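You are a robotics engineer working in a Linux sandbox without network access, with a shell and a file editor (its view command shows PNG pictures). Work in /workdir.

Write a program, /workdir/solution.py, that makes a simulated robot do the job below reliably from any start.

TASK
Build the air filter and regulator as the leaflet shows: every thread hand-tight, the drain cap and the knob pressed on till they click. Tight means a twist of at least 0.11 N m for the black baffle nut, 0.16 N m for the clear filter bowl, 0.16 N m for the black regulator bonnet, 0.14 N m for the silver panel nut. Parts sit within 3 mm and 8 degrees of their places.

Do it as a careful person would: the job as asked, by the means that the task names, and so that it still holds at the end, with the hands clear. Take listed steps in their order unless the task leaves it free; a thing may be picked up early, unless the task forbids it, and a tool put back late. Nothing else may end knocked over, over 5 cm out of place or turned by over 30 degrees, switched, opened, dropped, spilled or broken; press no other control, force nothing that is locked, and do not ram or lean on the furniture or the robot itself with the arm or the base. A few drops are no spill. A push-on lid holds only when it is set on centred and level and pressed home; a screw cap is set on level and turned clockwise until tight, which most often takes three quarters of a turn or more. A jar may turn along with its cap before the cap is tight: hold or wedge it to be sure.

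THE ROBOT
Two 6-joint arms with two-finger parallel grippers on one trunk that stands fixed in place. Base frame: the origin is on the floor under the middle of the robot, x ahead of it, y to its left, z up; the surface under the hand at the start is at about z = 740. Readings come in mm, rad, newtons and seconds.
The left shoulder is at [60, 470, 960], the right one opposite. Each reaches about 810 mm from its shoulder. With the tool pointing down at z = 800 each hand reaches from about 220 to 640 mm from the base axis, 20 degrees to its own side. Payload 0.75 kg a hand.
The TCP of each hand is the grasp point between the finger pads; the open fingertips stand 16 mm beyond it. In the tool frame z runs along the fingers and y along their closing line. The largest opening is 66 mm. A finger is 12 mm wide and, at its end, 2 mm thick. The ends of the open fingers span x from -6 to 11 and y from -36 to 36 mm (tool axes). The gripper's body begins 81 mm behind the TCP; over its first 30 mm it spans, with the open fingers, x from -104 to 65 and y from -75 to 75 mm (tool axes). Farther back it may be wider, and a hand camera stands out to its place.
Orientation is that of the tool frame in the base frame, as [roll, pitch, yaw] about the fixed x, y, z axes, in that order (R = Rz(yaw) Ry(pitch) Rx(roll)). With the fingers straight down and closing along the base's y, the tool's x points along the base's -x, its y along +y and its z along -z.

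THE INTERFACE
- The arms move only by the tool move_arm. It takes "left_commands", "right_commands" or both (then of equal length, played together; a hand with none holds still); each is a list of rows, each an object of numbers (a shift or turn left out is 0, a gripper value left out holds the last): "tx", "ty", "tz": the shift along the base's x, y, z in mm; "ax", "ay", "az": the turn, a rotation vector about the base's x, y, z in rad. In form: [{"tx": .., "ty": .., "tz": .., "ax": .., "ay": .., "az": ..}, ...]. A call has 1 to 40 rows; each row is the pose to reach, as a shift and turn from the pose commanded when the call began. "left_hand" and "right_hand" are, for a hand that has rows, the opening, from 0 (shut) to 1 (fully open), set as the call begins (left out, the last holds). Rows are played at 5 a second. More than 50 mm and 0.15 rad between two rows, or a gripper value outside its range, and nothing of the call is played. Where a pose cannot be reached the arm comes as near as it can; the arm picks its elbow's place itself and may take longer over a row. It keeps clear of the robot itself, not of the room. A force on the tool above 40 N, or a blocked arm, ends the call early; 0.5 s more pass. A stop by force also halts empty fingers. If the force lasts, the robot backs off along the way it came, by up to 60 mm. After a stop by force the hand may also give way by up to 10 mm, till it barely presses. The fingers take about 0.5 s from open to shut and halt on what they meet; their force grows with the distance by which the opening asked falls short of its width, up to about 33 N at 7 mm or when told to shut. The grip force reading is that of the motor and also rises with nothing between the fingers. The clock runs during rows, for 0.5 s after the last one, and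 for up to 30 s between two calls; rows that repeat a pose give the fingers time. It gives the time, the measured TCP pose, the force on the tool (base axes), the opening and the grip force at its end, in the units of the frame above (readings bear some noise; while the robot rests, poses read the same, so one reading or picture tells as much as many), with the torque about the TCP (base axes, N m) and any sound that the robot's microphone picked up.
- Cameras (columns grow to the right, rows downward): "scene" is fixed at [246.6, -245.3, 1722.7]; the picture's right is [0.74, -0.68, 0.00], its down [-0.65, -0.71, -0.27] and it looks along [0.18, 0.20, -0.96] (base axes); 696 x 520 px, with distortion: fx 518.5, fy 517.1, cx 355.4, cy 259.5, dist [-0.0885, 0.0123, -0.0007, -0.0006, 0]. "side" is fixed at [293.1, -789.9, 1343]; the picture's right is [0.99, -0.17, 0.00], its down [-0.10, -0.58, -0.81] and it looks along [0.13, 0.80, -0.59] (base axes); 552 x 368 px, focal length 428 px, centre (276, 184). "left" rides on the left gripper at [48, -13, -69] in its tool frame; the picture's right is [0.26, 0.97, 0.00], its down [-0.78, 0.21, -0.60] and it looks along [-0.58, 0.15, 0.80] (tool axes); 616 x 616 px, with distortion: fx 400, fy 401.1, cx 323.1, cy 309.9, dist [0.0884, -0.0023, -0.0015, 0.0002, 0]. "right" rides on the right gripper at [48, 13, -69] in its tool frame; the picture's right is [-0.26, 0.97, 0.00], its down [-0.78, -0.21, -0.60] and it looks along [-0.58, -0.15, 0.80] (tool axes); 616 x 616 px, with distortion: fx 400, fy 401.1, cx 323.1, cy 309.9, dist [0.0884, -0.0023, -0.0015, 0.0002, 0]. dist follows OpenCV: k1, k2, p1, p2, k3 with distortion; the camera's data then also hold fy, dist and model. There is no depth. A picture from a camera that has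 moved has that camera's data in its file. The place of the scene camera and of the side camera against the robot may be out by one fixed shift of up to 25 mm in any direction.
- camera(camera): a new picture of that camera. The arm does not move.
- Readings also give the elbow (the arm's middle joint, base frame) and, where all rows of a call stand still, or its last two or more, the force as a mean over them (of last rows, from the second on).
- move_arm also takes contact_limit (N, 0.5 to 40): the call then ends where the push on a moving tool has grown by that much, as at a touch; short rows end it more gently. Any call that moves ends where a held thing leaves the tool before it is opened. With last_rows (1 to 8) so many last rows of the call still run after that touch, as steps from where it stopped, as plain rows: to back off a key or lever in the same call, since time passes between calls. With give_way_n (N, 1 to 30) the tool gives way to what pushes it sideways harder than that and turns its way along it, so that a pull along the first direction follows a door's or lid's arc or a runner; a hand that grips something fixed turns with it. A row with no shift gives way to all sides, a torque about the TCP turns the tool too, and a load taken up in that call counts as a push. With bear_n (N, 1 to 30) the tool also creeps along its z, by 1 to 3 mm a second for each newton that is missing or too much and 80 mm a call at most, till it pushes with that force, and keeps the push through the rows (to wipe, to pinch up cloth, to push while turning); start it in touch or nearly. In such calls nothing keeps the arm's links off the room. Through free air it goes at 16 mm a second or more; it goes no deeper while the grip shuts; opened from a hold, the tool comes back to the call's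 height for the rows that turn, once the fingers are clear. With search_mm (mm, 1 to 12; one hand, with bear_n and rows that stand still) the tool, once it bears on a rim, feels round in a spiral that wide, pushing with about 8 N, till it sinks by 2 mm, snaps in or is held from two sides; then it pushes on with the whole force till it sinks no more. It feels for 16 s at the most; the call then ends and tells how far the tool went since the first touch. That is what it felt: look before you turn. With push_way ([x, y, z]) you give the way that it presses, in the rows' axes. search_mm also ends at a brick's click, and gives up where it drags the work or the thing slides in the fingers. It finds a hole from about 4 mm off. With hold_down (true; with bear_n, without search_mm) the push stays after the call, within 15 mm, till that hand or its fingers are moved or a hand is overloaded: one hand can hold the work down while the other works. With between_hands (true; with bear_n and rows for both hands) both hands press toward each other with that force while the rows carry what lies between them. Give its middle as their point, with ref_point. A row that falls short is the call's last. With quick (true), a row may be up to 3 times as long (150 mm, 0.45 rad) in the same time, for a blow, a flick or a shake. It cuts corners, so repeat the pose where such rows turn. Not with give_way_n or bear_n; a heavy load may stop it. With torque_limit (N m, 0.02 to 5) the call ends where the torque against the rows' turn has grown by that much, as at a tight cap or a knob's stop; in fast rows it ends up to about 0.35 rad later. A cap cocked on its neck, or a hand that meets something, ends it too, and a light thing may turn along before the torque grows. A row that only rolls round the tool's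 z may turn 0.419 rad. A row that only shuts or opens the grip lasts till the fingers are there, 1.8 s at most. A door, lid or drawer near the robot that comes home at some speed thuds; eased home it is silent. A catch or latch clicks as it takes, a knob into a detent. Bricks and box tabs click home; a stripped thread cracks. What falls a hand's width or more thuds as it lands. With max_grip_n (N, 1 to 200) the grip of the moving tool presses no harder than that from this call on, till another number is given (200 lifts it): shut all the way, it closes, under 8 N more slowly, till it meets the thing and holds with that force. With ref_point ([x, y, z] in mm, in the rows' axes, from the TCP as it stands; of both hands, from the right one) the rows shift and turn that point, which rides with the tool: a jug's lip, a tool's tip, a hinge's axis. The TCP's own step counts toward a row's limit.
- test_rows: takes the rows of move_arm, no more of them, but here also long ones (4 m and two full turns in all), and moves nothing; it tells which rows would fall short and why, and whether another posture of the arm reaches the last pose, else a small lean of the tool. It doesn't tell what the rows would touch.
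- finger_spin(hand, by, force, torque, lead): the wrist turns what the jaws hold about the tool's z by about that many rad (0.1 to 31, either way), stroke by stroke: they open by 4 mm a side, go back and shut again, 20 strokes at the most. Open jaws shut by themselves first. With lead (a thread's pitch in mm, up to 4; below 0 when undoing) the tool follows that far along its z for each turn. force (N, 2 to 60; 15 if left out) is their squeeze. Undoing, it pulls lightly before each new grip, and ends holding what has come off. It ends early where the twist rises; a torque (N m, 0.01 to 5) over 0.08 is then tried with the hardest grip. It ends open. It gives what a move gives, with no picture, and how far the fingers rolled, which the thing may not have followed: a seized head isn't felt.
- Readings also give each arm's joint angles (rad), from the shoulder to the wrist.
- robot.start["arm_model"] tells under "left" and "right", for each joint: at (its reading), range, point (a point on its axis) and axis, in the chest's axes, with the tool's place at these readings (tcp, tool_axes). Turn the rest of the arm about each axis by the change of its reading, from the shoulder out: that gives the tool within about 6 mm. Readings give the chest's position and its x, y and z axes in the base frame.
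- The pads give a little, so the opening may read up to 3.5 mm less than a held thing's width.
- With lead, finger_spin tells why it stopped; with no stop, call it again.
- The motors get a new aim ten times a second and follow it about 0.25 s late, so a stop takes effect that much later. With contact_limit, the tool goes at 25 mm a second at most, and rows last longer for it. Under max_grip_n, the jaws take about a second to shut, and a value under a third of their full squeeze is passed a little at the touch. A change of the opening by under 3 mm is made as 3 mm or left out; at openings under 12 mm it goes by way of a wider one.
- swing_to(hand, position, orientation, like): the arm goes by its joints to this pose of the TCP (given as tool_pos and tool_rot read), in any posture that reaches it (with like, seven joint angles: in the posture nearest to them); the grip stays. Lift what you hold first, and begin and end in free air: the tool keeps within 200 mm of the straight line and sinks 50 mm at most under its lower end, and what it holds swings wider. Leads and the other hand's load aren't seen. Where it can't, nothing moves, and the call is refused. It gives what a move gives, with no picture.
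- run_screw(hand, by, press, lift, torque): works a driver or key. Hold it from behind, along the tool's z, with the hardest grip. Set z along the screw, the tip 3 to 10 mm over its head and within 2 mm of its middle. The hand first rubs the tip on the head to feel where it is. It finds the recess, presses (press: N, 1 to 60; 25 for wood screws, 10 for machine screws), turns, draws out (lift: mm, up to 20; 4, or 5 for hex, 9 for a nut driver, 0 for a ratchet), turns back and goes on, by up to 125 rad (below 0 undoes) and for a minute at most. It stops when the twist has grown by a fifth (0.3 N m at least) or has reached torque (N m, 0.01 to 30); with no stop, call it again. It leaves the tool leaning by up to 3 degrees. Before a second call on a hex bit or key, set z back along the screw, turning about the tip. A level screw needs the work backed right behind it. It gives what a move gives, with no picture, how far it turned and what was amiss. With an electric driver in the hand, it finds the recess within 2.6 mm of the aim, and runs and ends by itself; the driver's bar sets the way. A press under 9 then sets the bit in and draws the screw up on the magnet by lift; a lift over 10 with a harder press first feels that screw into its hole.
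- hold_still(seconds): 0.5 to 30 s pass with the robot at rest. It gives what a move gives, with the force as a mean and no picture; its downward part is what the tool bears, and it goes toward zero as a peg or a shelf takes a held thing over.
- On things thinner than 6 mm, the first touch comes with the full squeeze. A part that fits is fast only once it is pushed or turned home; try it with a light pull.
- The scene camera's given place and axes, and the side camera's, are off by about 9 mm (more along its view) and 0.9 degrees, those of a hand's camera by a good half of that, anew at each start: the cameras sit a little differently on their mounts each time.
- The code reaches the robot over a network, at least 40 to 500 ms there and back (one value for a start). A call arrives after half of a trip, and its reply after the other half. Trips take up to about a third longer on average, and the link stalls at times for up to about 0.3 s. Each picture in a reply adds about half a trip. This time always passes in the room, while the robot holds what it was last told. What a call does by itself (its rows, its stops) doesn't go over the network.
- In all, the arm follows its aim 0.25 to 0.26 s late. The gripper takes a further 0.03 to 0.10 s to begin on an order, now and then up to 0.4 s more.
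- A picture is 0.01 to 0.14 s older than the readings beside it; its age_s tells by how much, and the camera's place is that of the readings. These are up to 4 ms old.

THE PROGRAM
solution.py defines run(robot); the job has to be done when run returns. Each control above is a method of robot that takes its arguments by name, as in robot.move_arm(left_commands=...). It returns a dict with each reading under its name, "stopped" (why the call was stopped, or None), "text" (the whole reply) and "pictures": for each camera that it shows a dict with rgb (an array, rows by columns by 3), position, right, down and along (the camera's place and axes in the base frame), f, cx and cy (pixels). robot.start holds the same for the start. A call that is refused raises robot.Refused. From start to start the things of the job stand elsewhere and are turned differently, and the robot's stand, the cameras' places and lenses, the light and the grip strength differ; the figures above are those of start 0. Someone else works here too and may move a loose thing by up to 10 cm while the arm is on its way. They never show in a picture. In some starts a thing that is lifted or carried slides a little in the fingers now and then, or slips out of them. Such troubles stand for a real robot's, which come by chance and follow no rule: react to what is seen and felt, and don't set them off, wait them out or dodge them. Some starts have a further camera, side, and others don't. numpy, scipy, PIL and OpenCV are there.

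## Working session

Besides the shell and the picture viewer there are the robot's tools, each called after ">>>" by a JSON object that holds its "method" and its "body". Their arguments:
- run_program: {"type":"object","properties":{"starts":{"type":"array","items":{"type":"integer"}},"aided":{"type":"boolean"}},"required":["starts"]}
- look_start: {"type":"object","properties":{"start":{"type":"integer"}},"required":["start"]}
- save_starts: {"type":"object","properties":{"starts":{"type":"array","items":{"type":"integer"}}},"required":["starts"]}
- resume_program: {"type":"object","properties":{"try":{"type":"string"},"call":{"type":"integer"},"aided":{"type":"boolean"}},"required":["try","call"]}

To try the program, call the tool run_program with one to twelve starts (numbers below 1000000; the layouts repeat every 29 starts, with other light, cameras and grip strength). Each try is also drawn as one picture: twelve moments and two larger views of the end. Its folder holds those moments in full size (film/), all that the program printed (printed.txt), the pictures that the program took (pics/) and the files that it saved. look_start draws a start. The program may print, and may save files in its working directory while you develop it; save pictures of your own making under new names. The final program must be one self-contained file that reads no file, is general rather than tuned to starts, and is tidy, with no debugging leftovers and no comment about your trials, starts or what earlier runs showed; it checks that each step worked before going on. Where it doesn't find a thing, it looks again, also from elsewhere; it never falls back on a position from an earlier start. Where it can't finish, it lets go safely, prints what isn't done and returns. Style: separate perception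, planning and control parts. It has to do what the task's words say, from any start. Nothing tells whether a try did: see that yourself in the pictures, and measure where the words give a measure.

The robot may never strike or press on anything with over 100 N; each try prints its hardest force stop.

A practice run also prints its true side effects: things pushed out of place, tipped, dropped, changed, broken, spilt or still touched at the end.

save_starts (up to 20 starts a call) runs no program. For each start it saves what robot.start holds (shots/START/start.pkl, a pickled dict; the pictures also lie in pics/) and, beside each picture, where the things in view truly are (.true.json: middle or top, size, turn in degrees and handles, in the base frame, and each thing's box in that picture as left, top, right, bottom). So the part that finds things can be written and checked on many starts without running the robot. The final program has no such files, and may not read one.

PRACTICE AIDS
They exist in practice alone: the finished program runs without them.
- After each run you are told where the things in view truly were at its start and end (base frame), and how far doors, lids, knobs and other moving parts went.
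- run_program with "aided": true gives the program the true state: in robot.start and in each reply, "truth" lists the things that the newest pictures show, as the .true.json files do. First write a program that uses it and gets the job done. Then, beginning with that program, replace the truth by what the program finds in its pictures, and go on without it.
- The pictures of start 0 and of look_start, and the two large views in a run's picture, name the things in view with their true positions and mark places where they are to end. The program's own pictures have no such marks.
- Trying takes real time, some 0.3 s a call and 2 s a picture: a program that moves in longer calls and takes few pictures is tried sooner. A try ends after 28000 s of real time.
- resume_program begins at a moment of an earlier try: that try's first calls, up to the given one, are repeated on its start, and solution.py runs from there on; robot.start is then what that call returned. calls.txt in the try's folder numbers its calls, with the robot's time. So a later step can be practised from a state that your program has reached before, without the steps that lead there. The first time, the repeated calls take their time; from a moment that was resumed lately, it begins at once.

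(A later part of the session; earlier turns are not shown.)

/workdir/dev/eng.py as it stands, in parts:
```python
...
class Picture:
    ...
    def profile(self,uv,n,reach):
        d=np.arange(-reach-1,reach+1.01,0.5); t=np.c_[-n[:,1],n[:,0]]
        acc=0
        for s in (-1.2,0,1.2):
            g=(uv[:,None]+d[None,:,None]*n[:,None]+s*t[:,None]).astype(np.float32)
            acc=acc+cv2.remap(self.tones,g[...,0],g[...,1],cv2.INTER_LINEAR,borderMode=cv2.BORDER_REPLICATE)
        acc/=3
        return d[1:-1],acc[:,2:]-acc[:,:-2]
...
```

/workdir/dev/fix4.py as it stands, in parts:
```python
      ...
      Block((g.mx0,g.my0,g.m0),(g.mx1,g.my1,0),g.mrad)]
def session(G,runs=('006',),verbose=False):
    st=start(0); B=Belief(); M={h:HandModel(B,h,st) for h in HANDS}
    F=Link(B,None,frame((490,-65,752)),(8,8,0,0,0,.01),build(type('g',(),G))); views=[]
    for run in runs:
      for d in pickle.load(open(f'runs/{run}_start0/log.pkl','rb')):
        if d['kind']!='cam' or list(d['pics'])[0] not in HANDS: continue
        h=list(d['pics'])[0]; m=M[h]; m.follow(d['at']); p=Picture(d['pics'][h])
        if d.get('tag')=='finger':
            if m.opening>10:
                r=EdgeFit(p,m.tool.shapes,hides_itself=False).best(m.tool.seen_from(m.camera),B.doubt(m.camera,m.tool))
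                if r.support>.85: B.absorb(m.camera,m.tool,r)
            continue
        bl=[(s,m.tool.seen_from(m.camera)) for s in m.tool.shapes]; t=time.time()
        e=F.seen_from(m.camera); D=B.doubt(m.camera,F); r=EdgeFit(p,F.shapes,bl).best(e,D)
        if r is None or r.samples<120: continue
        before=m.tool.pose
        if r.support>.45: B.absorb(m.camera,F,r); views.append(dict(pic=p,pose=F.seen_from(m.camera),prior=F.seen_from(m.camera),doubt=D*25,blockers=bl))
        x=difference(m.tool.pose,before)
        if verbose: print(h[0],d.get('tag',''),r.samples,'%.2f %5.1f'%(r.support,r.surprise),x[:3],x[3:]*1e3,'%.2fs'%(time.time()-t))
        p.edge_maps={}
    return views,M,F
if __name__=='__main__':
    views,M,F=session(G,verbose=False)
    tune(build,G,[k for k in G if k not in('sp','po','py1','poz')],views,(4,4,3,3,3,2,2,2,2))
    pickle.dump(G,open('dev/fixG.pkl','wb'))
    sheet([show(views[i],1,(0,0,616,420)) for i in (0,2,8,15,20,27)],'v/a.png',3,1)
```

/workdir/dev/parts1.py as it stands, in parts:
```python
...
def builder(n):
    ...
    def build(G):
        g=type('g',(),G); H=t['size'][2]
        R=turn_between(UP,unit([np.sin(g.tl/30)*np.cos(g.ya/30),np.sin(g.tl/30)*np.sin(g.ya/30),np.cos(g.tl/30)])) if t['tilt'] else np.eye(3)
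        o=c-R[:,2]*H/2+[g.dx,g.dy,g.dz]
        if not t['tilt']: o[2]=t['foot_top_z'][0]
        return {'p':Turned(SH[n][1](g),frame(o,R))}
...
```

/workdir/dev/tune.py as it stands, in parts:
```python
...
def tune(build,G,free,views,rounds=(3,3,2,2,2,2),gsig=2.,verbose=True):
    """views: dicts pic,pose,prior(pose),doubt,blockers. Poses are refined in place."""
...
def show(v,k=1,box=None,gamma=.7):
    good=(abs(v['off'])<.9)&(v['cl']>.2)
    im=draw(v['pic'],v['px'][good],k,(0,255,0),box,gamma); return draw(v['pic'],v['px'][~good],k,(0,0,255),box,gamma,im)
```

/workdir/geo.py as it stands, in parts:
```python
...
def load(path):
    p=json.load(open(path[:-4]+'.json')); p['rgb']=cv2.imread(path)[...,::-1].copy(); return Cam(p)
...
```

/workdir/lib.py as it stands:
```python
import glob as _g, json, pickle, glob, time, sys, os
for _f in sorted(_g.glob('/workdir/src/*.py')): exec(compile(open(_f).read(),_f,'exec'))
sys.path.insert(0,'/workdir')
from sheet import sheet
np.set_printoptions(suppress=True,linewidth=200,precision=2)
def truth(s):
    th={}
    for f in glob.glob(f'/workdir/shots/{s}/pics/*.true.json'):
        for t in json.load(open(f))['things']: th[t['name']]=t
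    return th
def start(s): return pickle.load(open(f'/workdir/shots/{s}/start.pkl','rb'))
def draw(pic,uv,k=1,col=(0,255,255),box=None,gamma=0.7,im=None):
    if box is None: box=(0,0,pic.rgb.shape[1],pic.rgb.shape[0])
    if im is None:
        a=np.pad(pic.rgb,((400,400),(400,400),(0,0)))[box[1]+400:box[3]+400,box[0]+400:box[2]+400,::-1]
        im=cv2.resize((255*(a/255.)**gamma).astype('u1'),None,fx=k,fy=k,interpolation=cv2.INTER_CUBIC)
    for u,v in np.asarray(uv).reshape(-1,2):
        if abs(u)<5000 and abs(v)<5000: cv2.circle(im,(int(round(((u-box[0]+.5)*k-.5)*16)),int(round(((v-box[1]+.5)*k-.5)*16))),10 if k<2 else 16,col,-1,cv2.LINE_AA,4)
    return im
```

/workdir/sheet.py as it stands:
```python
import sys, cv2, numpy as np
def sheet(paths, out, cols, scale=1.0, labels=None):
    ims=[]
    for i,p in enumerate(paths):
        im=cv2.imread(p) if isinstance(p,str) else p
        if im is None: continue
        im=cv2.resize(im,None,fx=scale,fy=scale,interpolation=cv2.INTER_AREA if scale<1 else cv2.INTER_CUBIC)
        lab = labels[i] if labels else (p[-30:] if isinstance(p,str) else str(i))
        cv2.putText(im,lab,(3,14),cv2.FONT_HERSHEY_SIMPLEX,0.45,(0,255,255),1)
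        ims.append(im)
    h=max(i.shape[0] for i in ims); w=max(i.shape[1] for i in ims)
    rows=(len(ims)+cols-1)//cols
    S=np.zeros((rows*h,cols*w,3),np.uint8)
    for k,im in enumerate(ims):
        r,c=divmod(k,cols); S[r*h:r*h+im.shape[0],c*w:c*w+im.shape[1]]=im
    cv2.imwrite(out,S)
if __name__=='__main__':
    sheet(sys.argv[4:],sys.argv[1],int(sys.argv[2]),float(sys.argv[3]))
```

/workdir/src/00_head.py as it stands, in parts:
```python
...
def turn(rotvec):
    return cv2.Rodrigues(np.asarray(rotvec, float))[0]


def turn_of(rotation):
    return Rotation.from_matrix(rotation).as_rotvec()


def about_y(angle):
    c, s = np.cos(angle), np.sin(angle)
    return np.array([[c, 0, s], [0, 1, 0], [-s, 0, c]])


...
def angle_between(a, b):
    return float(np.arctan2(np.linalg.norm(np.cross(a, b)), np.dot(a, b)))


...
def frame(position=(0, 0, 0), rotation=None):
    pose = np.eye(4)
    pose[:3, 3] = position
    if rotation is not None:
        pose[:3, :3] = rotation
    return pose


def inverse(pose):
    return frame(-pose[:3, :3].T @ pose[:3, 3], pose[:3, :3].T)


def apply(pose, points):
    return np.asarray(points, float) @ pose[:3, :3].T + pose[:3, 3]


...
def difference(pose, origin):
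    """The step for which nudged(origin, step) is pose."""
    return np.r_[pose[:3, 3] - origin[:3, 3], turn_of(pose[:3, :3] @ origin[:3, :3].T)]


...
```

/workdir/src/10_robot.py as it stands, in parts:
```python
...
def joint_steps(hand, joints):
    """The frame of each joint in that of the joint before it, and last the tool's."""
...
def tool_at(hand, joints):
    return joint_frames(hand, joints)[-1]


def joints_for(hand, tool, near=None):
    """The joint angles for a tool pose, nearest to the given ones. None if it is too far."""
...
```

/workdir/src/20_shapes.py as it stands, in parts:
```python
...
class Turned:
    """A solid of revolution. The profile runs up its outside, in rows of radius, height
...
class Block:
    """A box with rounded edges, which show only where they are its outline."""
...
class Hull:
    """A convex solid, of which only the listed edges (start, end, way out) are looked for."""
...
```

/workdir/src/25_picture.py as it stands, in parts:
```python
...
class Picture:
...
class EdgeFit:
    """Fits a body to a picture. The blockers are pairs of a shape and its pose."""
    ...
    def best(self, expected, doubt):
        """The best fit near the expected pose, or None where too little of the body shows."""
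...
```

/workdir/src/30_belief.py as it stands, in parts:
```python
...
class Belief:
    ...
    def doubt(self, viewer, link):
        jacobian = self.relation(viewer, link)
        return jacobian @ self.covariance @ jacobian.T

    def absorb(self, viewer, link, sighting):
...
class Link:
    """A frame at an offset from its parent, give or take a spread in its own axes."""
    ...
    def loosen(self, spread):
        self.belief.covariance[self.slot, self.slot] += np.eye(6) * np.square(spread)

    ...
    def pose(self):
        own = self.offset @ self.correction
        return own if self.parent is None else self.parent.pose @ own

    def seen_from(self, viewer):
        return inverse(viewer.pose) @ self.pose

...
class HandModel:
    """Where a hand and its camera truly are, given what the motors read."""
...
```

View /workdir/v/a.png

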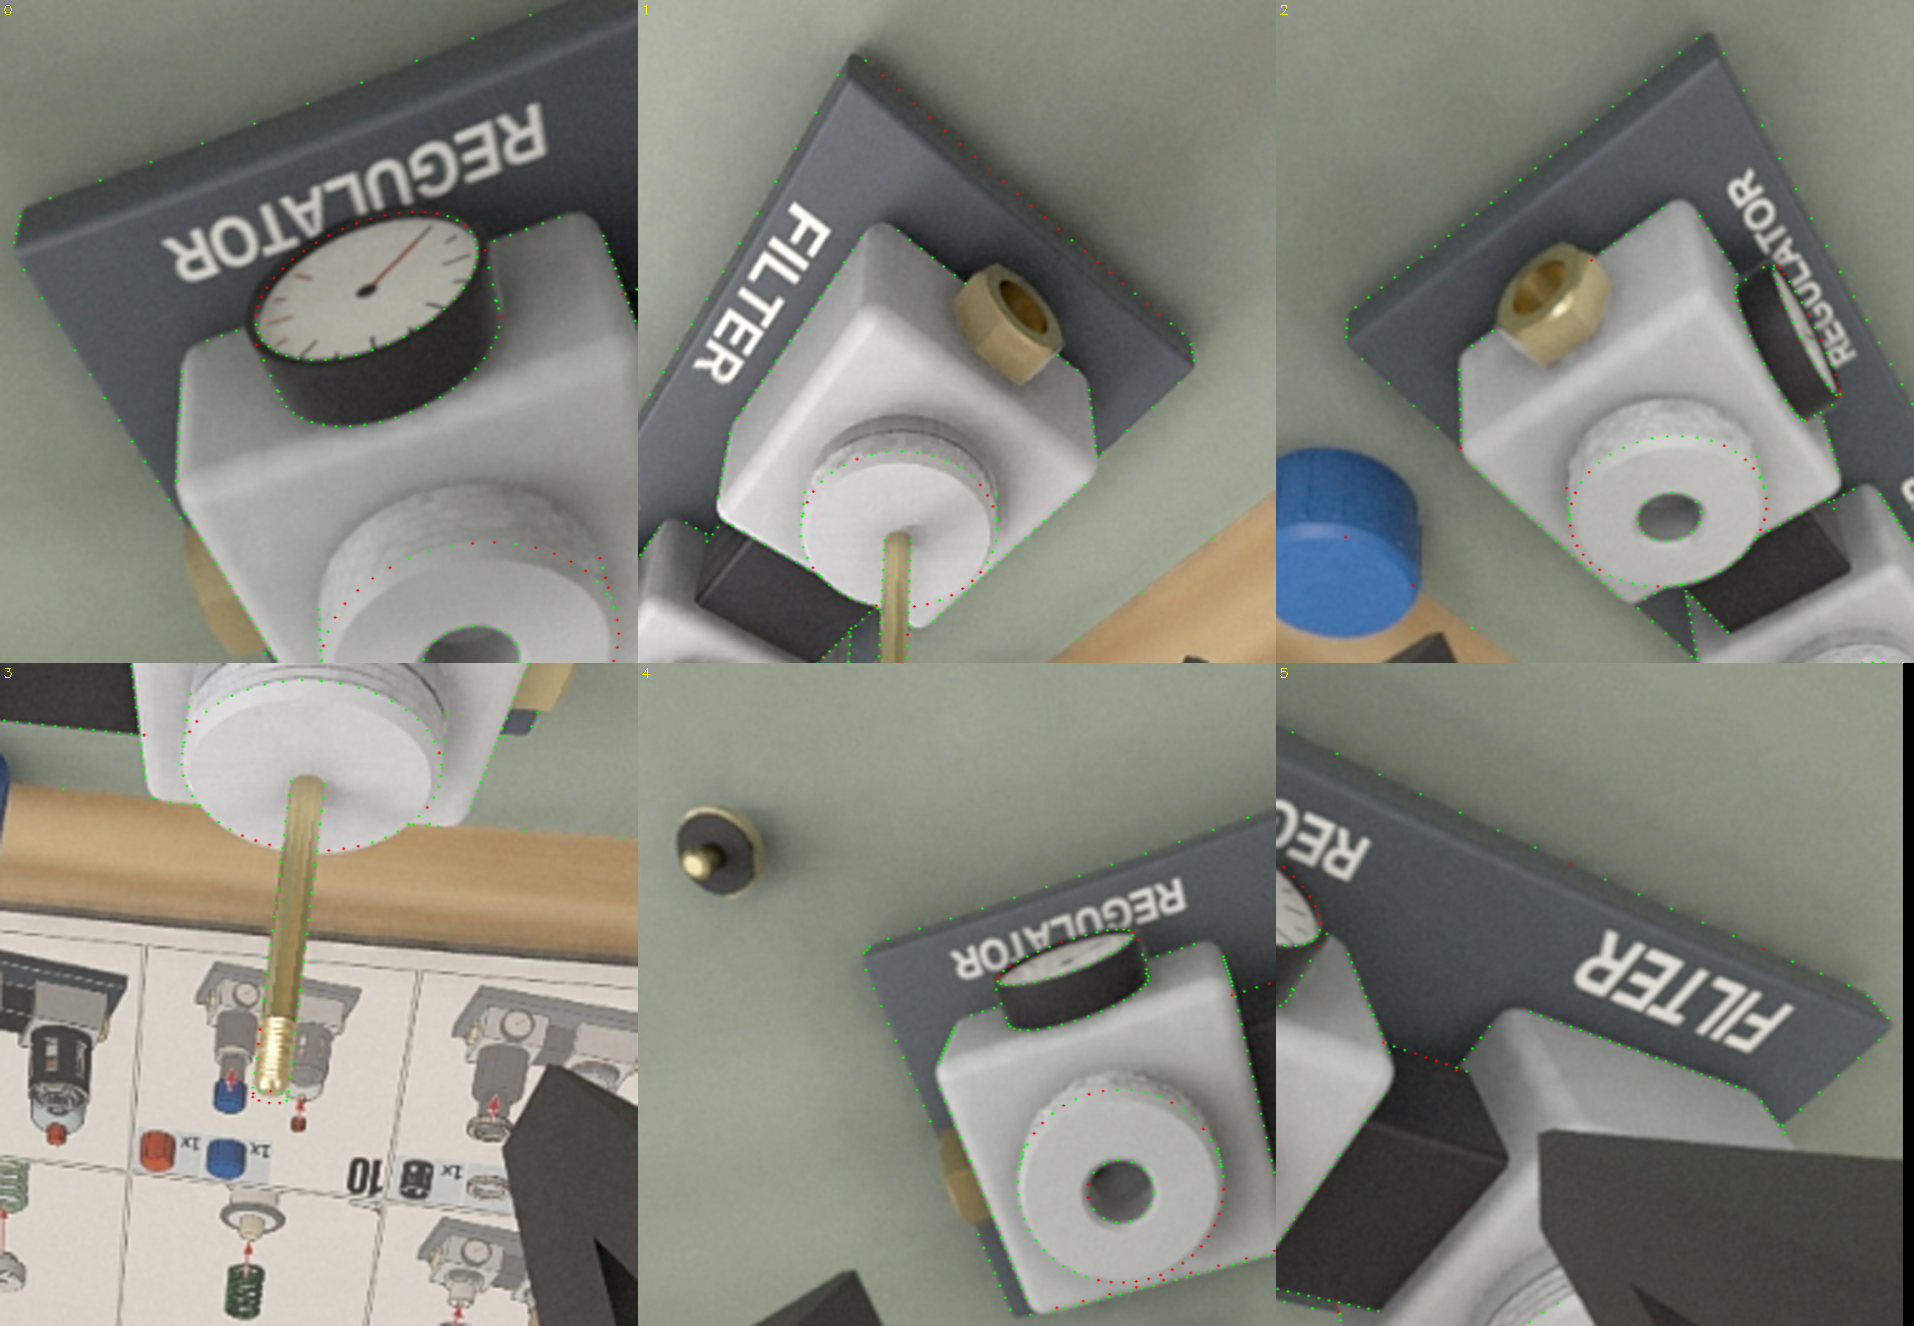

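```bash
cd /workdir && python3 - <<'E'
s=open('dev/fix4.py').read()
a=s.index('G=dict'); b=s.index('def session')
s=s[:a]+'''G=dict(px=50,py=95,p0=0,pz=12,pr=1.2,hx=32.1,hy=32.1,bz=48.1,b0=12.1,rad=4.2,fr=21.55,f1=60,fr2=20.3,fz=61.5,bore=7,b1=60.5,bore2=8,sr=2.85,sz=115.5,gaz=31.4,gar=15.8,gax=41.3,dial=14.2,cx=19.9,c0=15.7,cz=42.2,crad=2.7,mx0=-184,mx1=105,my0=-294,my1=331,sp=48,mrad=1,m0=-12,mz=0,po=11.5,py1=90,poz=30)
def build(g):
    return [Block((-g.px,-g.py,g.p0),(g.px,g.py,g.pz),g.pr),Block((-g.hx,g.sp-g.hy,g.b0),(g.hx,g.sp+g.hy,g.bz),g.rad),Block((-g.hx,-g.sp-g.hy,g.b0),(g.hx,-g.sp+g.hy,g.bz),g.rad),
      Block((-g.cx,-20,g.c0),(g.cx,20,g.cz),g.crad),
      Turned([(g.fr,g.bz,0),(g.fr,g.f1,0),(g.fr2,g.fz,1),(g.sr,g.fz,0),(g.sr,g.sz-1,0),(g.sr-1,g.sz,1),(0,g.sz,0)],frame((0,g.sp,0))),
      Turned([(g.fr,g.bz,0),(g.fr,g.f1,0),(g.fr2,g.fz,1),(g.bore2,g.fz,0),(g.bore,g.b1,1),(g.bore,g.fz-12,0),(0,g.fz-12,0)],frame((0,-g.sp,0))),
      Turned([(g.gar,g.hx,1),(g.gar,g.gax,0),(g.dial,g.gax,1),(0,g.gax,0)],frame((0,-g.sp,g.gaz),about_y(-np.pi/2))),
      Hull([(g.po*np.cos(a),y,g.poz+g.po*np.sin(a)) for a in np.arange(6)*np.pi/3 for y in (-g.py1,g.py1)]),
      Block((g.mx0,g.my0,g.m0),(g.mx1,g.my1,g.mz),g.mrad)]
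'''+s[b:]
s=s.replace("not in('sp','po','py1','poz')","not in('sp','po','py1','poz','p0','bore2')").replace("session(G,verbose=False)","session(G,('006','007'),verbose=False)")
s=s.replace("sheet([show(views[i],1,(0,0,616,420)) for i in (0,2,8,15,20,27)],'v/a.png',3,1)","v=views; sheet([show(v[2],3,(200,100,400,300)),show(v[27],3,(250,80,450,280)),show(v[20],3,(280,100,480,300))],'v/a.png',3,.85)")
open('dev/fix4.py','w').write(s)
E
python3 dev/fix4.py
```

```text
{'px': 49.72, 'py': 94.69, 'pz': 11.94, 'pr': 0.65, 'hx': 32.05, 'hy': 32.11, 'bz': 48.26, 'b0': 12.4, 'rad': 4.14, 'fr': 21.42, 'f1': 60.5, 'fr2': 20.05, 'fz': 62.23, 'bore': 7.02, 'b1': 60.92, 'sr': 2.84, 'sz': 116.18, 'gaz': 31.39, 'gar': 15.72, 'gax': 40.78, 'dial': 14.68, 'cx': 19.88, 'c0': 15.43, 'cz': 42.74, 'crad': 3.41, 'mx0': -183.91, 'mx1': 104.8, 'my0': -293.86, 'my1': 330.51, 'mrad': 0.67, 'm0': -13.29, 'mz': -2.12}
support [0.88 0.89 0.85 0.85 0.88 0.85 0.88 0.89 0.83 0.87 0.84 0.83 0.88 0.83 0.84 0.84 0.83 0.81 0.89 0.87 0.92 0.9  0.89 0.9  0.86 0.87 0.86 0.81 0.88 0.85 0.74 0.69 0.84 0.8  0.79 0.74 0.65 0.73 0.72
 0.86 0.74 0.76 0.76 0.81 0.76 0.76 0.75 0.78 0.91 0.87 0.79 0.82 0.87 0.85 0.81 0.87 0.88]
```

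View /workdir/v/a.png

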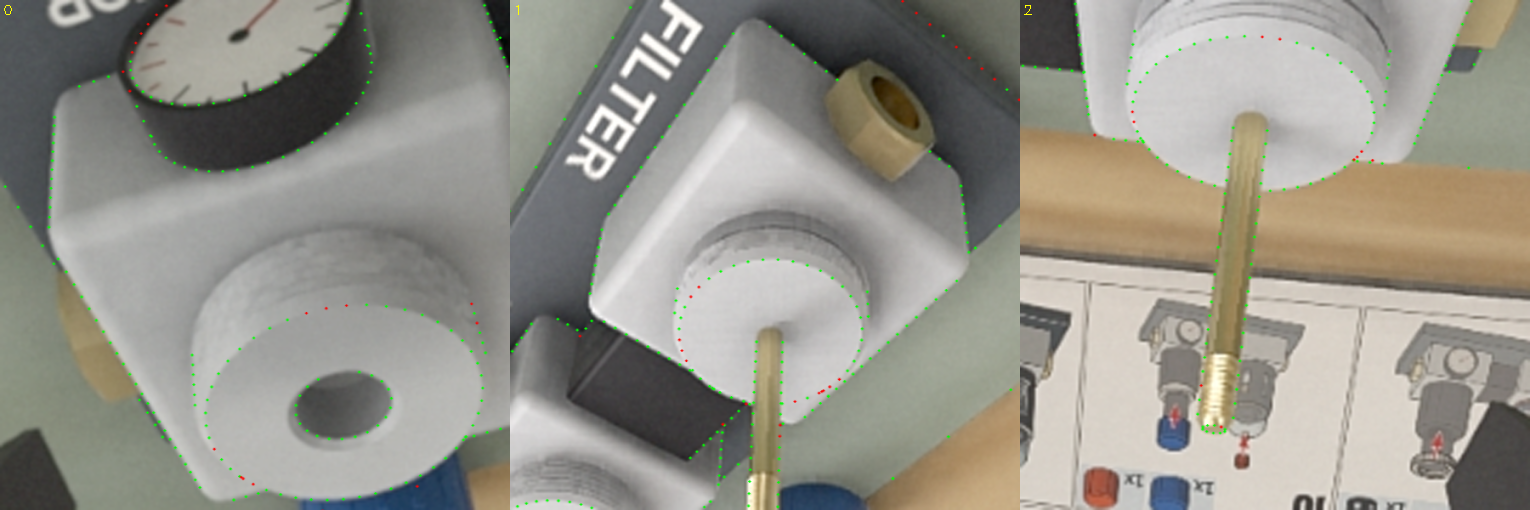

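```bash
cd /workdir && df -h . | tail -1
cat > src/35_catalog.py <<'E'


# =====================================================================================
# The things of the job. The body's frame lies between its two axes, under its plate.
# A part's frame lies in the middle of its bottom, as the leaflet shows it.
# =====================================================================================

TABLE_TOP, MAT_TOP = 740.0, 752.0
FILTER, REGULATOR = np.array([0.0, 48.0, 0.0]), np.array([0.0, -48.0, 0.0])
MAT = Block((-183.9, -293.9, -13.3), (104.8, 330.5, -2.1), 0.7)
BOSS = [(21.45, 48.2, 0), (21.45, 60.5, 0), (20.05, 62.2, 1)]
BODY_SHAPES = [
    MAT,
    Block((-49.7, -94.7, 0), (49.7, 94.7, 11.95), 0.7),
    Block((-32.05, 15.9, 12.4), (32.05, 80.1, 48.25), 4.15),
    Block((-32.05, -80.1, 12.4), (32.05, -15.9, 48.25), 4.15),
    Block((-19.9, -20, 15.4), (19.9, 20, 42.75), 3.4),
    Turned(BOSS + [(2.85, 62.2, 0), (2.85, 115.2, 0), (1.85, 116.2, 1), (0, 116.2, 0)], frame(FILTER)),
    Turned(BOSS + [(8, 62.2, 0), (7, 60.9, 1), (7, 50, 0), (0, 50, 0)], frame(REGULATOR)),
    Turned([(15.7, 32, 1), (15.7, 40.8, 0), (14.6, 40.8, 1), (0, 40.8, 0)],
           frame(REGULATOR + 31.4 * UP, about_y(-np.pi / 2))),
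    Hull([(11.5 * np.cos(a), y, 30 + 11.5 * np.sin(a))
          for a in np.arange(6) * np.pi / 3 for y in (-90, 90)]),
]


@dataclass
class Kind:
    name: str
    axis: np.ndarray     # of the filter or of the regulator
    entry: float         # height of its bottom where it first meets what guides it
    seat: float          # height of its bottom when it is home
    grip: tuple          # height of the fingertips on it, its radius there, and the squeeze
    profile: list
    twist: float = 0.0   # that makes its thread tight
    clicks: bool = False

    def __post_init__(self):
        self.shape = Turned(self.profile)
        self.radius, self.height = self.shape.profile.max(0)


KINDS = [
    Kind("small valve spring", REGULATOR, 62.2, 50, (16.5, 6.15, 8),
         [(4.7, 0, 0), (5.55, 0, 0), (6.15, 0.6, 1), (6.15, 21.4, 1), (5.55, 22, 0), (5.2, 22, 0),
          (4.7, 21.4, 1), (4.7, 0, 0)]),
    Kind("red bowl seal", FILTER, 62.2, 48.2, (2.5, 25.1, 5),
         [(22.1, 1, 1), (23.1, 0, 0), (24.1, 0, 1), (25.1, 1, 1), (25.1, 4.2, 1), (24.1, 5.2, 0),
          (23.1, 5.2, 0), (22.1, 4.2, 1), (22.1, 1, 0)]),
    Kind("brass poppet", REGULATOR, 72, 63.5, (11, 7.5, 8),
         [(0, 0, 0), (3.9, 0, 1), (3.9, 8.5, 0), (7.5, 8.5, 1), (7.5, 15, 1), (7.5, 17.2, 1),
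          (2.4, 17.2, 1), (2.4, 29.4, 1), (1.8, 30, 0), (0, 30, 0)]),
    Kind("white swirl vane", FILTER, 116.2, 62.2, (5, 16.5, 8),
         [(3.65, 0, 0), (16.55, 0, 1), (16.55, 11.8, 1), (15.05, 11.8, 1), (8.9, 11.8, 1),
          (3.65, 11.8, 1), (3.65, 0, 0)]),
    Kind("white valve seat", REGULATOR, 93.5, 62.2, (12, 14.1, 8),
         [(2.95, 0, 0), (14.1, 0, 1), (14.1, 22.1, 1), (13.2, 23, 1), (2.95, 23, 1), (2.95, 0, 0)]),
    Kind("bronze filter element", FILTER, 116.2, 74.2, (17, 13, 8),
         [(3.6, 0, 0), (12, 0, 1), (13, 1, 1), (13, 31.2, 1), (12, 32.2, 1), (4.6, 32.2, 0),
          (3.6, 31.2, 1), (3.6, 0, 0)]),
    Kind("black diaphragm", REGULATOR, 93.5, 85.2, (7, 6.9, 8),
         [(0, 0, 0), (19.35, 0, 1), (19.35, 1.5, 1), (15, 1.5, 1), (15, 3, 1), (6.9, 3, 1),
          (6.9, 12.6, 1), (5.45, 14, 1), (0, 14, 0)]),
    Kind("black baffle nut", FILTER, 116.2, 106.2, (7, 11.05, 15),
         [(3.3, 0, 0), (17.05, 0, 1), (17.05, 2.5, 1), (11.05, 2.5, 1), (11.05, 14.5, 1),
          (3.3, 14.5, 1), (3.3, 0, 0)], twist=0.11),
    Kind("green main spring", REGULATOR, 100, 89, (20, 10.8, 8),
         [(7.75, 0, 0), (9.8, 0, 0), (10.8, 1.2, 1), (10.8, 30.7, 1), (9.5, 32, 0), (8.75, 32, 0),
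          (7.75, 30.7, 1), (7.75, 0, 0)]),
    Kind("steel spring button", REGULATOR, 121, 115, (9.5, 11.05, 8),
         [(0, 0, 0), (7, 0, 0), (7, 6.2, 0), (11.05, 6.2, 1), (11.05, 14.3, 1), (10.05, 15.3, 1),
          (3, 15.3, 1), (0, 13.3, 0)]),
    Kind("black regulator bonnet", REGULATOR, 130, 48.2, (72, 15.2, 20),
         [(0, 45, 0), (22.5, 45, 0), (22.5, 0, 1), (25.6, 0, 1), (25.6, 48.5, 1), (20, 52.6, 1),
          (15.5, 52.6, 0), (15.5, 63, 0), (15.2, 63, 0), (15.2, 87.5, 1), (13.7, 89, 1), (0, 89, 0)],
         twist=0.16),
    Kind("clear filter bowl", FILTER, 121, 53, (52, 25.1, 15),
         [(0, 0, 0), (25.1, 0, 1), (25.1, 7.4, 1), (25.1, 70, 0), (22.7, 77.2, 0), (13.8, 83.8, 0),
          (4.45, 85.7, 1), (4.45, 95, 1), (3.45, 96, 1), (1.5, 96, 1), (0, 96, 0)], twist=0.16),
    Kind("silver panel nut", REGULATOR, 137.2, 101, (4.5, 23.2, 15),
         [(16.3, 0, 1), (23.2, 0, 1), (23.2, 8.8, 1), (22.35, 9.6, 1), (17.15, 9.6, 1),
          (16.3, 8.8, 1), (16.3, 0, 0)], twist=0.14),
    Kind("black bowl guard", FILTER, 135, 48.2, (48, 28.4, 10),
         [(25.85, 0, 1), (28.4, 0, 1), (28.4, 60, 1), (25.85, 60, 1), (25.85, 0, 0)]),
    Kind("blue adjusting knob", REGULATOR, 137.2, 115, (15, 21.2, 15),
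         [(0, 0, 0), (21.1, 0, 1), (21.1, 28, 1), (19, 31, 1), (0, 31, 0)], clicks=True),
    Kind("orange drain cap", FILTER, 149, 139, (6, 8.7, 15),
         [(0, 0, 0), (8.6, 0, 1), (8.6, 14, 1), (7.6, 15, 1), (0, 15, 0)], clicks=True),
]
E
cat > src/40_scene.py <<'E'


# =====================================================================================
# Perception: the scene, kept up to date from the hand cameras' pictures
# =====================================================================================

def box_corners(low, high):
    return np.array(list(product(*zip(low, high))), float)


GRIPPER_BOXES = [((-22, -75, -125), (32, 75, -81)), ((-104, -32, -135), (65, 32, -81)),
                 ((30, -36, -100), (70, 36, -58)), ((-38, -38, -215), (38, 38, -120))]
GRIPPER_SHAPES = [Hull(box_corners(*box)) for box in GRIPPER_BOXES]


class Part(Link):
    def __init__(self, belief, kind):
        super().__init__(belief, shapes=[kind.shape])
        self.kind, self.known = kind, False

    @property
    def middle(self):
        return apply(self.pose, UP * self.kind.height / 2)

    @property
    def reach(self):
        return np.hypot(self.kind.radius, self.kind.height / 2)


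class Scene:
    def __init__(self, start):
        self.belief = Belief()
        self.room = Link(self.belief)
        self.hands = {hand: HandModel(self.belief, hand, start) for hand in HANDS}
        self.body = Link(self.belief, shapes=BODY_SHAPES)
        self.parts = [Part(self.belief, kind) for kind in KINDS]

    def follow(self, reply):
        for model in self.hands.values():
            model.follow(reply)

    def seat_of(self, kind, height=None):
        return self.body.pose @ frame(kind.axis + UP * (kind.seat if height is None else height))

    def blockers(self, hand, link):
        """What may stand between a hand's camera and a link."""
        camera = self.hands[hand].camera
        back, blockers = inverse(camera.pose), []
        for part in self.parts:
            if part.known and part is not link:
                if isinstance(link, Part):
                    here, there = apply(back, [link.middle, part.middle])
                    span = (link.reach + 15) / np.linalg.norm(here) + part.reach / np.linalg.norm(there)
                    if angle_between(here, there) > 1.1 * span:
                        continue
                blockers.append((part.kind.shape, back @ part.pose))
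        if link is not self.body:
            blockers += [(shape, back @ self.body.pose) for shape in BODY_SHAPES[1:]]
        for name, model in self.hands.items():
            shapes = model.tool.shapes + (GRIPPER_SHAPES if name != hand else [])
            blockers += [(shape, back @ model.tool.pose) for shape in shapes]
        return blockers

    def fit(self, hand, picture, link):
        camera = self.hands[hand].camera
        fit = EdgeFit(picture, link.shapes, self.blockers(hand, link))
        return fit.best(link.seen_from(camera), self.belief.doubt(camera, link))

    def sight(self, hand, picture, link, support=0.5):
        """Takes in where a picture shows a link, if it does so clearly."""
        sighting = self.fit(hand, picture, link)
        if sighting is None or sighting.support < support or sighting.surprise > 30:
            return None
        self.belief.absorb(self.hands[hand].camera, link, sighting)
        return sighting

    def sight_fingers(self, hand, picture):
        """Finds how a camera sits on its hand."""
        model = self.hands[hand]
        sighting = EdgeFit(picture, model.tool.shapes, hides_itself=False).best(
            model.tool.seen_from(model.camera), self.belief.doubt(model.camera, model.tool))
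        if sighting is None or sighting.support < 0.88:
            return False
        self.belief.absorb(model.camera, model.tool, sighting)
        return True
E
cat > /tmp/t.py <<'E'
from lib import *
st=start(0); S=Scene(st); T=truth(0)
S.body.put(S.room,frame((490,-65,752)),(8,8,2,0,0,.01))
for p in S.parts:
    t=T[p.kind.name]
    if t['tilt']: continue
    p.put(S.room,frame(t['centre'][:2]+[t['foot_top_z'][0]]),(.3,.3,.1,.003,.003,0)); p.known=True
for run in ('006','007'):
  for d in pickle.load(open(f'runs/{run}_start0/log.pkl','rb')):
    if d['kind']!='cam' or list(d['pics'])[0] not in HANDS: continue
    h=list(d['pics'])[0]; m=S.hands[h]; S.follow(d['at']); p=Picture(d['pics'][h]); t=time.time()
    if d.get('tag')=='finger':
        if m.opening>10: S.sight_fingers(h,p)
        continue
    before=m.tool.pose; r=S.sight(h,p,S.body); out=''
    for q in S.parts:
        if q.known and np.linalg.norm(q.middle-m.camera.pose[:3,3])<260:
            r2=S.sight(h,p,q)
            if r2: out+=' %s %.2f/%.0f'%(q.kind.name.split()[-1],r2.support,r2.surprise)
    x=difference(m.tool.pose,before)
    if run=='007': print(h[0],'%.2f/%.0f'%(r.support,r.surprise) if r else '-',x[:3].round(1),out,'%.1fs'%(time.time()-t))
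print(S.body.pose[:3,3],turn_of(S.body.pose[:3,:3])*1e3)
for h in HANDS: print([ (l.correction[:3,3].round(1).tolist(),(turn_of(l.correction[:3,:3])*1e3).round(0).tolist()) for l in S.hands[h].joints])
E
python3 - < /tmp/t.py
```

```text
/dev/vda        252G  1.9G   80G   3% /
r 0.75/10 [-1.   2.1  0.1]  poppet 0.86/0 spring 0.80/2 0.2s
r 0.68/1 [-0.6  0.7 -0.2]  spring 0.79/2 0.2s
r 0.52/1 [-0.6 -0.   1. ]  spring 0.73/5 0.2s
r 0.85/3 [ 0.1 -0.4 -0.9]  poppet 0.78/1 0.2s
r 0.76/1 [ 0.  -0.2 -0.1]  poppet 0.81/0 0.2s
r 0.82/1 [-0.1  0.1 -0.8]  poppet 0.70/0 spring 0.78/2 0.3s
r 0.71/8 [-0.4 -1.8 -0.7]  spring 0.73/4 seat 0.84/0 0.2s
r - [-0.1 -0.5  0. ]  spring 0.79/1 poppet 0.76/1 seat 0.83/2 0.2s
r 0.72/2 [-0.3 -1.4 -0.8]  spring 0.63/4 seat 0.60/0 0.2s
r 0.69/3 [ 0.3 -0.9 -0.4]  spring 0.69/2 0.2s
r - [-0.6 -1.2 -0.3]  spring 0.65/6 seat 0.76/1 0.2s
r - [-0.2 -0.4 -0.2]  spring 0.71/1 seat 0.85/0 0.2s
r 0.72/2 [-0.2 -1.5 -0.5]  spring 0.68/2 seat 0.78/3 0.2s
r - [-0.  -0.7  0. ]  spring 0.70/1 seat 0.84/1 0.2s
r - [-0.4 -0.2 -0.3]  spring 0.63/1 seat 0.79/0 0.2s
r - [-0.3  0.4 -0.4]  spring 0.66/1 seat 0.84/1 0.2s
r 0.72/1 [ 0.1 -1.1 -0.4]  seat 0.79/3 0.2s
r - [0. 0. 0.]  0.1s
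r - [0. 0. 0.]  0.0s
r 0.57/1 [-0.3 -0.  -0.2]  0.1s
r - [0. 0. 0.]  0.0s
r - [-0.6 -2.8 -0.7]  button 0.77/24 nut 0.70/8 0.1s
r - [-0.1 -1.6  0. ]  button 0.79/12 nut 0.71/3 0.1s
r - [-0.5 -1.6 -0.7]  button 0.75/12 0.1s
r - [-0.  -1.2 -0.1]  button 0.79/6 0.1s
r - [ 0.  -0.9  0.2]  button 0.89/3 nut 0.74/1 0.1s
r - [-0.3 -1.2 -0.4]  nut 0.75/6 0.1s
r - [-0.1 -0.6 -0.1]  nut 0.81/2 0.1s
r 0.86/3 [ 0.1 -1.   0.5]  knob 0.80/1 0.2s
r - [-0.2  0.2  0.1]  knob 0.85/1 0.1s
r - [ 0.1 -0.1  0.2]  knob 0.80/0 0.1s
l 0.86/1 [0.3 0.1 0.2]  seal 0.82/3 vane 0.93/0 nut 0.80/1 0.3s
l 0.73/0 [0.2 0.2 0.4]  seal 0.79/1 nut 0.80/0 0.2s
l 0.75/1 [0.  0.2 0. ]  seal 0.80/1 vane 0.90/0 nut 0.83/0 cap 0.93/0 0.3s
l 0.76/0 [0.2 0.4 0.2]  seal 0.78/2 nut 0.78/0 0.3s
l 0.79/1 [-0.3  0.6 -0. ]  seal 0.82/0 vane 0.93/2 element 0.91/2 nut 0.82/0 cap 0.85/0 0.3s
l 0.77/0 [-0.4  0.4  0.3]  seal 0.78/1 vane 0.89/1 nut 0.84/0 cap 0.81/0 0.2s
l 0.95/0 [-0.1  0.3  0.2]  seal 0.81/1 vane 0.92/0 element 0.92/0 nut 0.83/0 cap 0.86/0 0.3s
l 0.76/1 [-0.3  0.7  0.1]  vane 0.92/1 element 0.92/1 nut 0.82/0 guard 0.88/1 cap 0.84/0 0.2s
l 0.76/1 [-0.5  0.3  0. ]  vane 0.87/1 element 0.91/1 guard 0.75/0 0.2s
l 0.90/0 [-0.5  0.3  0.5]  seal 0.83/1 vane 0.88/0 element 0.87/0 guard 0.82/1 cap 0.88/0 0.2s
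l 0.73/6 [1.3 2.  1.3]  vane 0.87/7 element 0.83/5 0.2s
l 0.91/1 [ 0.2 -0.2 -0.1]  seal 0.89/0 nut 0.75/1 bowl 0.57/5 cap 0.78/0 0.3s
l 0.87/0 [-0.1  0.2  0.2]  seal 0.75/2 nut 0.73/0 cap 0.71/0 0.3s
l 0.81/0 [ 0.  -0.  -0.1]  nut 0.81/0 bowl 0.75/2 guard 0.96/0 cap 0.81/0 0.2s
l 0.81/0 [-0.   0.1  0. ]  nut 0.79/0 bowl 0.76/1 cap 0.77/0 0.2s
l 0.87/0 [0.  0.3 0.3]  seal 0.84/0 nut 0.70/0 bowl 0.75/1 guard 0.68/0 cap 0.80/1 0.3s
l 0.85/1 [-0.3  0.3  0.1]  seal 0.76/1 vane 0.90/1 nut 0.78/0 bowl 0.89/2 guard 0.76/2 cap 0.85/0 0.3s
l 0.73/5 [-0.5  0.4  1.1]  bowl 0.69/14 guard 0.85/3 cap 0.68/4 0.2s
l 0.81/0 [ 0.3  0.1 -0.1]  seal 0.83/0 nut 0.77/0 bowl 0.80/1 guard 0.92/1 cap 0.84/0 0.3s
l 0.90/2 [-0.2  0.8  0.5]  nut 0.78/0 bowl 0.76/3 guard 0.76/0 cap 0.83/0 0.2s
l 0.87/2 [-0.9  0.7  0.5]  vane 0.82/4 guard 0.86/1 cap 0.85/0 0.2s
l 0.81/2 [-0.4  0.9  0.5]  bowl 0.79/0 guard 0.85/1 0.2s
l 0.80/1 [-0.4  0.3  0.4]  guard 0.86/1 cap 0.87/0 0.2s
l 0.93/3 [0.5 0.6 0.7]  bowl 0.87/1 0.2s
l 0.87/1 [-0.2  0.7  0.6]  nut 0.75/1 bowl 0.78/4 0.2s
l 0.84/1 [0.  0.1 0.8]  bowl 0.80/2 guard 0.65/0 0.2s
l 0.90/0 [-0.   0.3  0.3]  bowl 0.73/2 0.2s
[490.   -65.39 753.96] [ 0.    0.   -0.39]
[([0.4, -0.9, 1.3], [1.0, 0.0, -16.0]), ([0.0, 0.0, 0.0], [-1.0, 6.0, -0.0]), ([0.0, -0.0, -0.2], [1.0, -3.0, 0.0]), ([0.4, 0.0, -0.2], [-2.0, -0.0, 41.0]), ([0.0, 0.0, 0.0], [1.0, -11.0, 0.0]), ([0.0, 0.0, 0.0], [0.0, -0.0, -10.0]), ([1.5, -0.4, -1.2], [-1.0, -1.0, -0.0])]
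[([-4.5, 2.0, -2.9], [1.0, -0.0, -3.0]), ([0.0, 0.0, 0.0], [1.0, 1.0, 0.0]), ([0.0, 0.0, -0.4], [1.0, -9.0, 0.0]), ([-0.5, -0.6, -0.4], [1.0, 0.0, 21.0]), ([0.0, 0.0, 0.0], [-0.0, -19.0, -0.0]), ([0.0, 0.0, 0.0], [-0.0, 0.0, 24.0]), ([2.2, 0.4, -2.2], [-3.0, -0.0, -0.0])]
```

```bash
cd /workdir && cat > /tmp/t2.py <<'E'
from lib import *
from scipy.optimize import least_squares
st=start(0); S=Scene(st); T=truth(0)
HandModel.DRIFT=np.repeat([1.5,.005],3); HandModel.JITTER=np.repeat([1.,.003],3)
S.body.put(S.room,frame((490,-65,754)),(.1,.1,.1,0,0,0))
for p in S.parts:
    t=T[p.kind.name]
    if t['tilt']: continue
    p.put(S.room,frame(t['centre'][:2]+[t['foot_top_z'][0]]),(.3,.3,.1,.003,.003,0)); p.known=True
D={h:[] for h in HANDS}
for run in ('006','007'):
  for d in pickle.load(open(f'runs/{run}_start0/log.pkl','rb')):
    if d['kind']!='cam' or list(d['pics'])[0] not in HANDS: continue
    h=list(d['pics'])[0]; m=S.hands[h]; S.follow(d['at']); p=Picture(d['pics'][h]); t=time.time()
    if d.get('tag')=='finger':
        if m.opening>10: S.sight_fingers(h,p)
        continue
    m.tool.loosen(np.repeat([1.5,.004],3))
    r=S.sight(h,p,S.body)
    for q in S.parts:
        if q.known and np.linalg.norm(q.middle-m.camera.pose[:3,3])<300: S.sight(h,p,q)
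    D[h].append((m.angles,m.drift.offset.copy(),m.tool.pose,S.belief.doubt(S.room,m.tool),joints_for(h,frame(*d['cmd'][h]),m.angles)))
pickle.dump(D,open('dev/D.pkl','wb'))
E
python3 - < /tmp/t2.py; cat > /tmp/t3.py <<'E'
from lib import *
from scipy.optimize import least_squares
D=pickle.load(open('dev/D.pkl','rb'))
def model(h,q,c,x):
    a=q[1]+.196; b=q[1]+q[2]; R=tool_at(h,q)[:3,:3]
    zr=R[:2,2]@[np.cos(q[0]),SENSE[h]*np.sin(q[0])]
    t2=np.sin(a)+np.sin(b)*.6+zr*.15; t3=np.sin(b)*.6+zr*.15
    dq=x[:6]+np.array([0,x[15]*t2,x[16]*t3,0,x[17]*zr,0])+x[18:24]*np.tanh((c+[0,.02,.006,0,0,0]-q)/.002)+x[24:30]*(q-[.7,.4,1.5,0,1,0])
    st=joint_steps(h,q+dq); st[2][2,3]+=x[30]; st[3][2,3]+=x[31]; st[0]=st[0]@frame(rotation=turn([x[32],x[33],0]))
    return frame(x[12:15],turn([x[34],x[35],0]))@reduce(np.matmul,st)@frame(x[6:9],turn(x[9:12]))
base=np.r_[[.03]*6,[3]*3,[.01]*3,[4]*3,[1e-6]*21]
def on(*a):
    S=base.copy()
    for sl,v in a: S[sl]=v
    return S
for name,S in (('base',base),('sag',on((slice(15,18),.02))),('lash',on((slice(18,24),.005))),('slope',on((slice(24,30),.01))),('len',on((slice(30,32),2))),('tilt',on((slice(32,36),.005))),('all',on((slice(15,18),.02),(slice(18,24),.005),(slice(24,30),.01),(slice(30,32),2),(slice(32,36),.005)))):
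  for h in HANDS:
    W=[np.linalg.inv(np.linalg.cholesky(d[3]+np.diag(np.repeat([.2,.0007],3)**2))) for d in D[h]]
    f=lambda x:np.r_[np.concatenate([w@difference(model(h,d[0],d[4],x)@d[1],d[2]) for d,w in zip(D[h],W)]),x/S]
    r=least_squares(f,np.zeros(36),x_scale=S,max_nfev=8); x=r.x
    print(name,h,'chi2/n %.2f'%(2*r.cost/len(W)/6),[ (int(i),round(x[i]*(1e3 if i not in(30,31) else 1),1)) for i in np.flatnonzero(S!=base)])
E
python3 - < /tmp/t3.py | sed 's/np.float64//g'
```

```text
base left chi2/n 2.00 []
base right chi2/n 0.54 []
sag left chi2/n 1.86 [(15, (3.1)), (16, (-14.0)), (17, (4.6))]
sag right chi2/n 0.53 [(15, (-0.6)), (16, (2.5)), (17, (-1.2))]
lash left chi2/n 1.93 [(18, (-0.6)), (19, (-0.2)), (20, (-0.1)), (21, (-1.6)), (22, (-0.8)), (23, (0.3))]
lash right chi2/n 0.49 [(18, (-0.0)), (19, (0.3)), (20, (0.4)), (21, (-0.0)), (22, (0.2)), (23, (-0.0))]
slope left chi2/n 1.80 [(24, (1.2)), (25, (4.0)), (26, (2.3)), (27, (-2.1)), (28, (-1.3)), (29, (-0.4))]
slope right chi2/n 0.52 [(24, (-0.4)), (25, (1.0)), (26, (1.0)), (27, (0.5)), (28, (1.4)), (29, (-0.5))]
len left chi2/n 1.77 [(30, (1.6)), (31, (0.4))]
len right chi2/n 0.54 [(30, (0.0)), (31, (0.0))]
tilt left chi2/n 1.71 [(32, (0.7)), (33, (0.1)), (34, (5.9)), (35, (0.4))]
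tilt right chi2/n 0.28 [(32, (-0.1)), (33, (0.0)), (34, (2.6)), (35, (3.9))]
all left chi2/n 1.45 [(15, (9.9)), (16, (-14.0)), (17, (-1.6)), (18, (0.3)), (19, (-0.0)), (20, (-0.0)), (21, (-1.1)), (22, (-0.4)), (23, (1.4)), (24, (-3.2)), (25, (-12.9)), (26, (-4.1)), (27, (-2.0)), (28, (-3.0)), (29, (-1.6)), (30, (2.6)), (31, (1.0)), (32, (0.2)), (33, (-0.1)), (34, (1.9)), (35, (-3.5))]
all right chi2/n 0.25 [(15, (-0.2)), (16, (-0.2)), (17, (-0.3)), (18, (-0.1)), (19, (0.1)), (20, (0.2)), (21, (-0.1)), (22, (0.1)), (23, (0.2)), (24, (-0.5)), (25, (0.6)), (26, (1.2)), (27, (0.8)), (28, (1.5)), (29, (-0.2)), (30, (-0.2)), (31, (-0.4)), (32, (-0.0)), (33, (0.0)), (34, (1.9)), (35, (4.6))]
```

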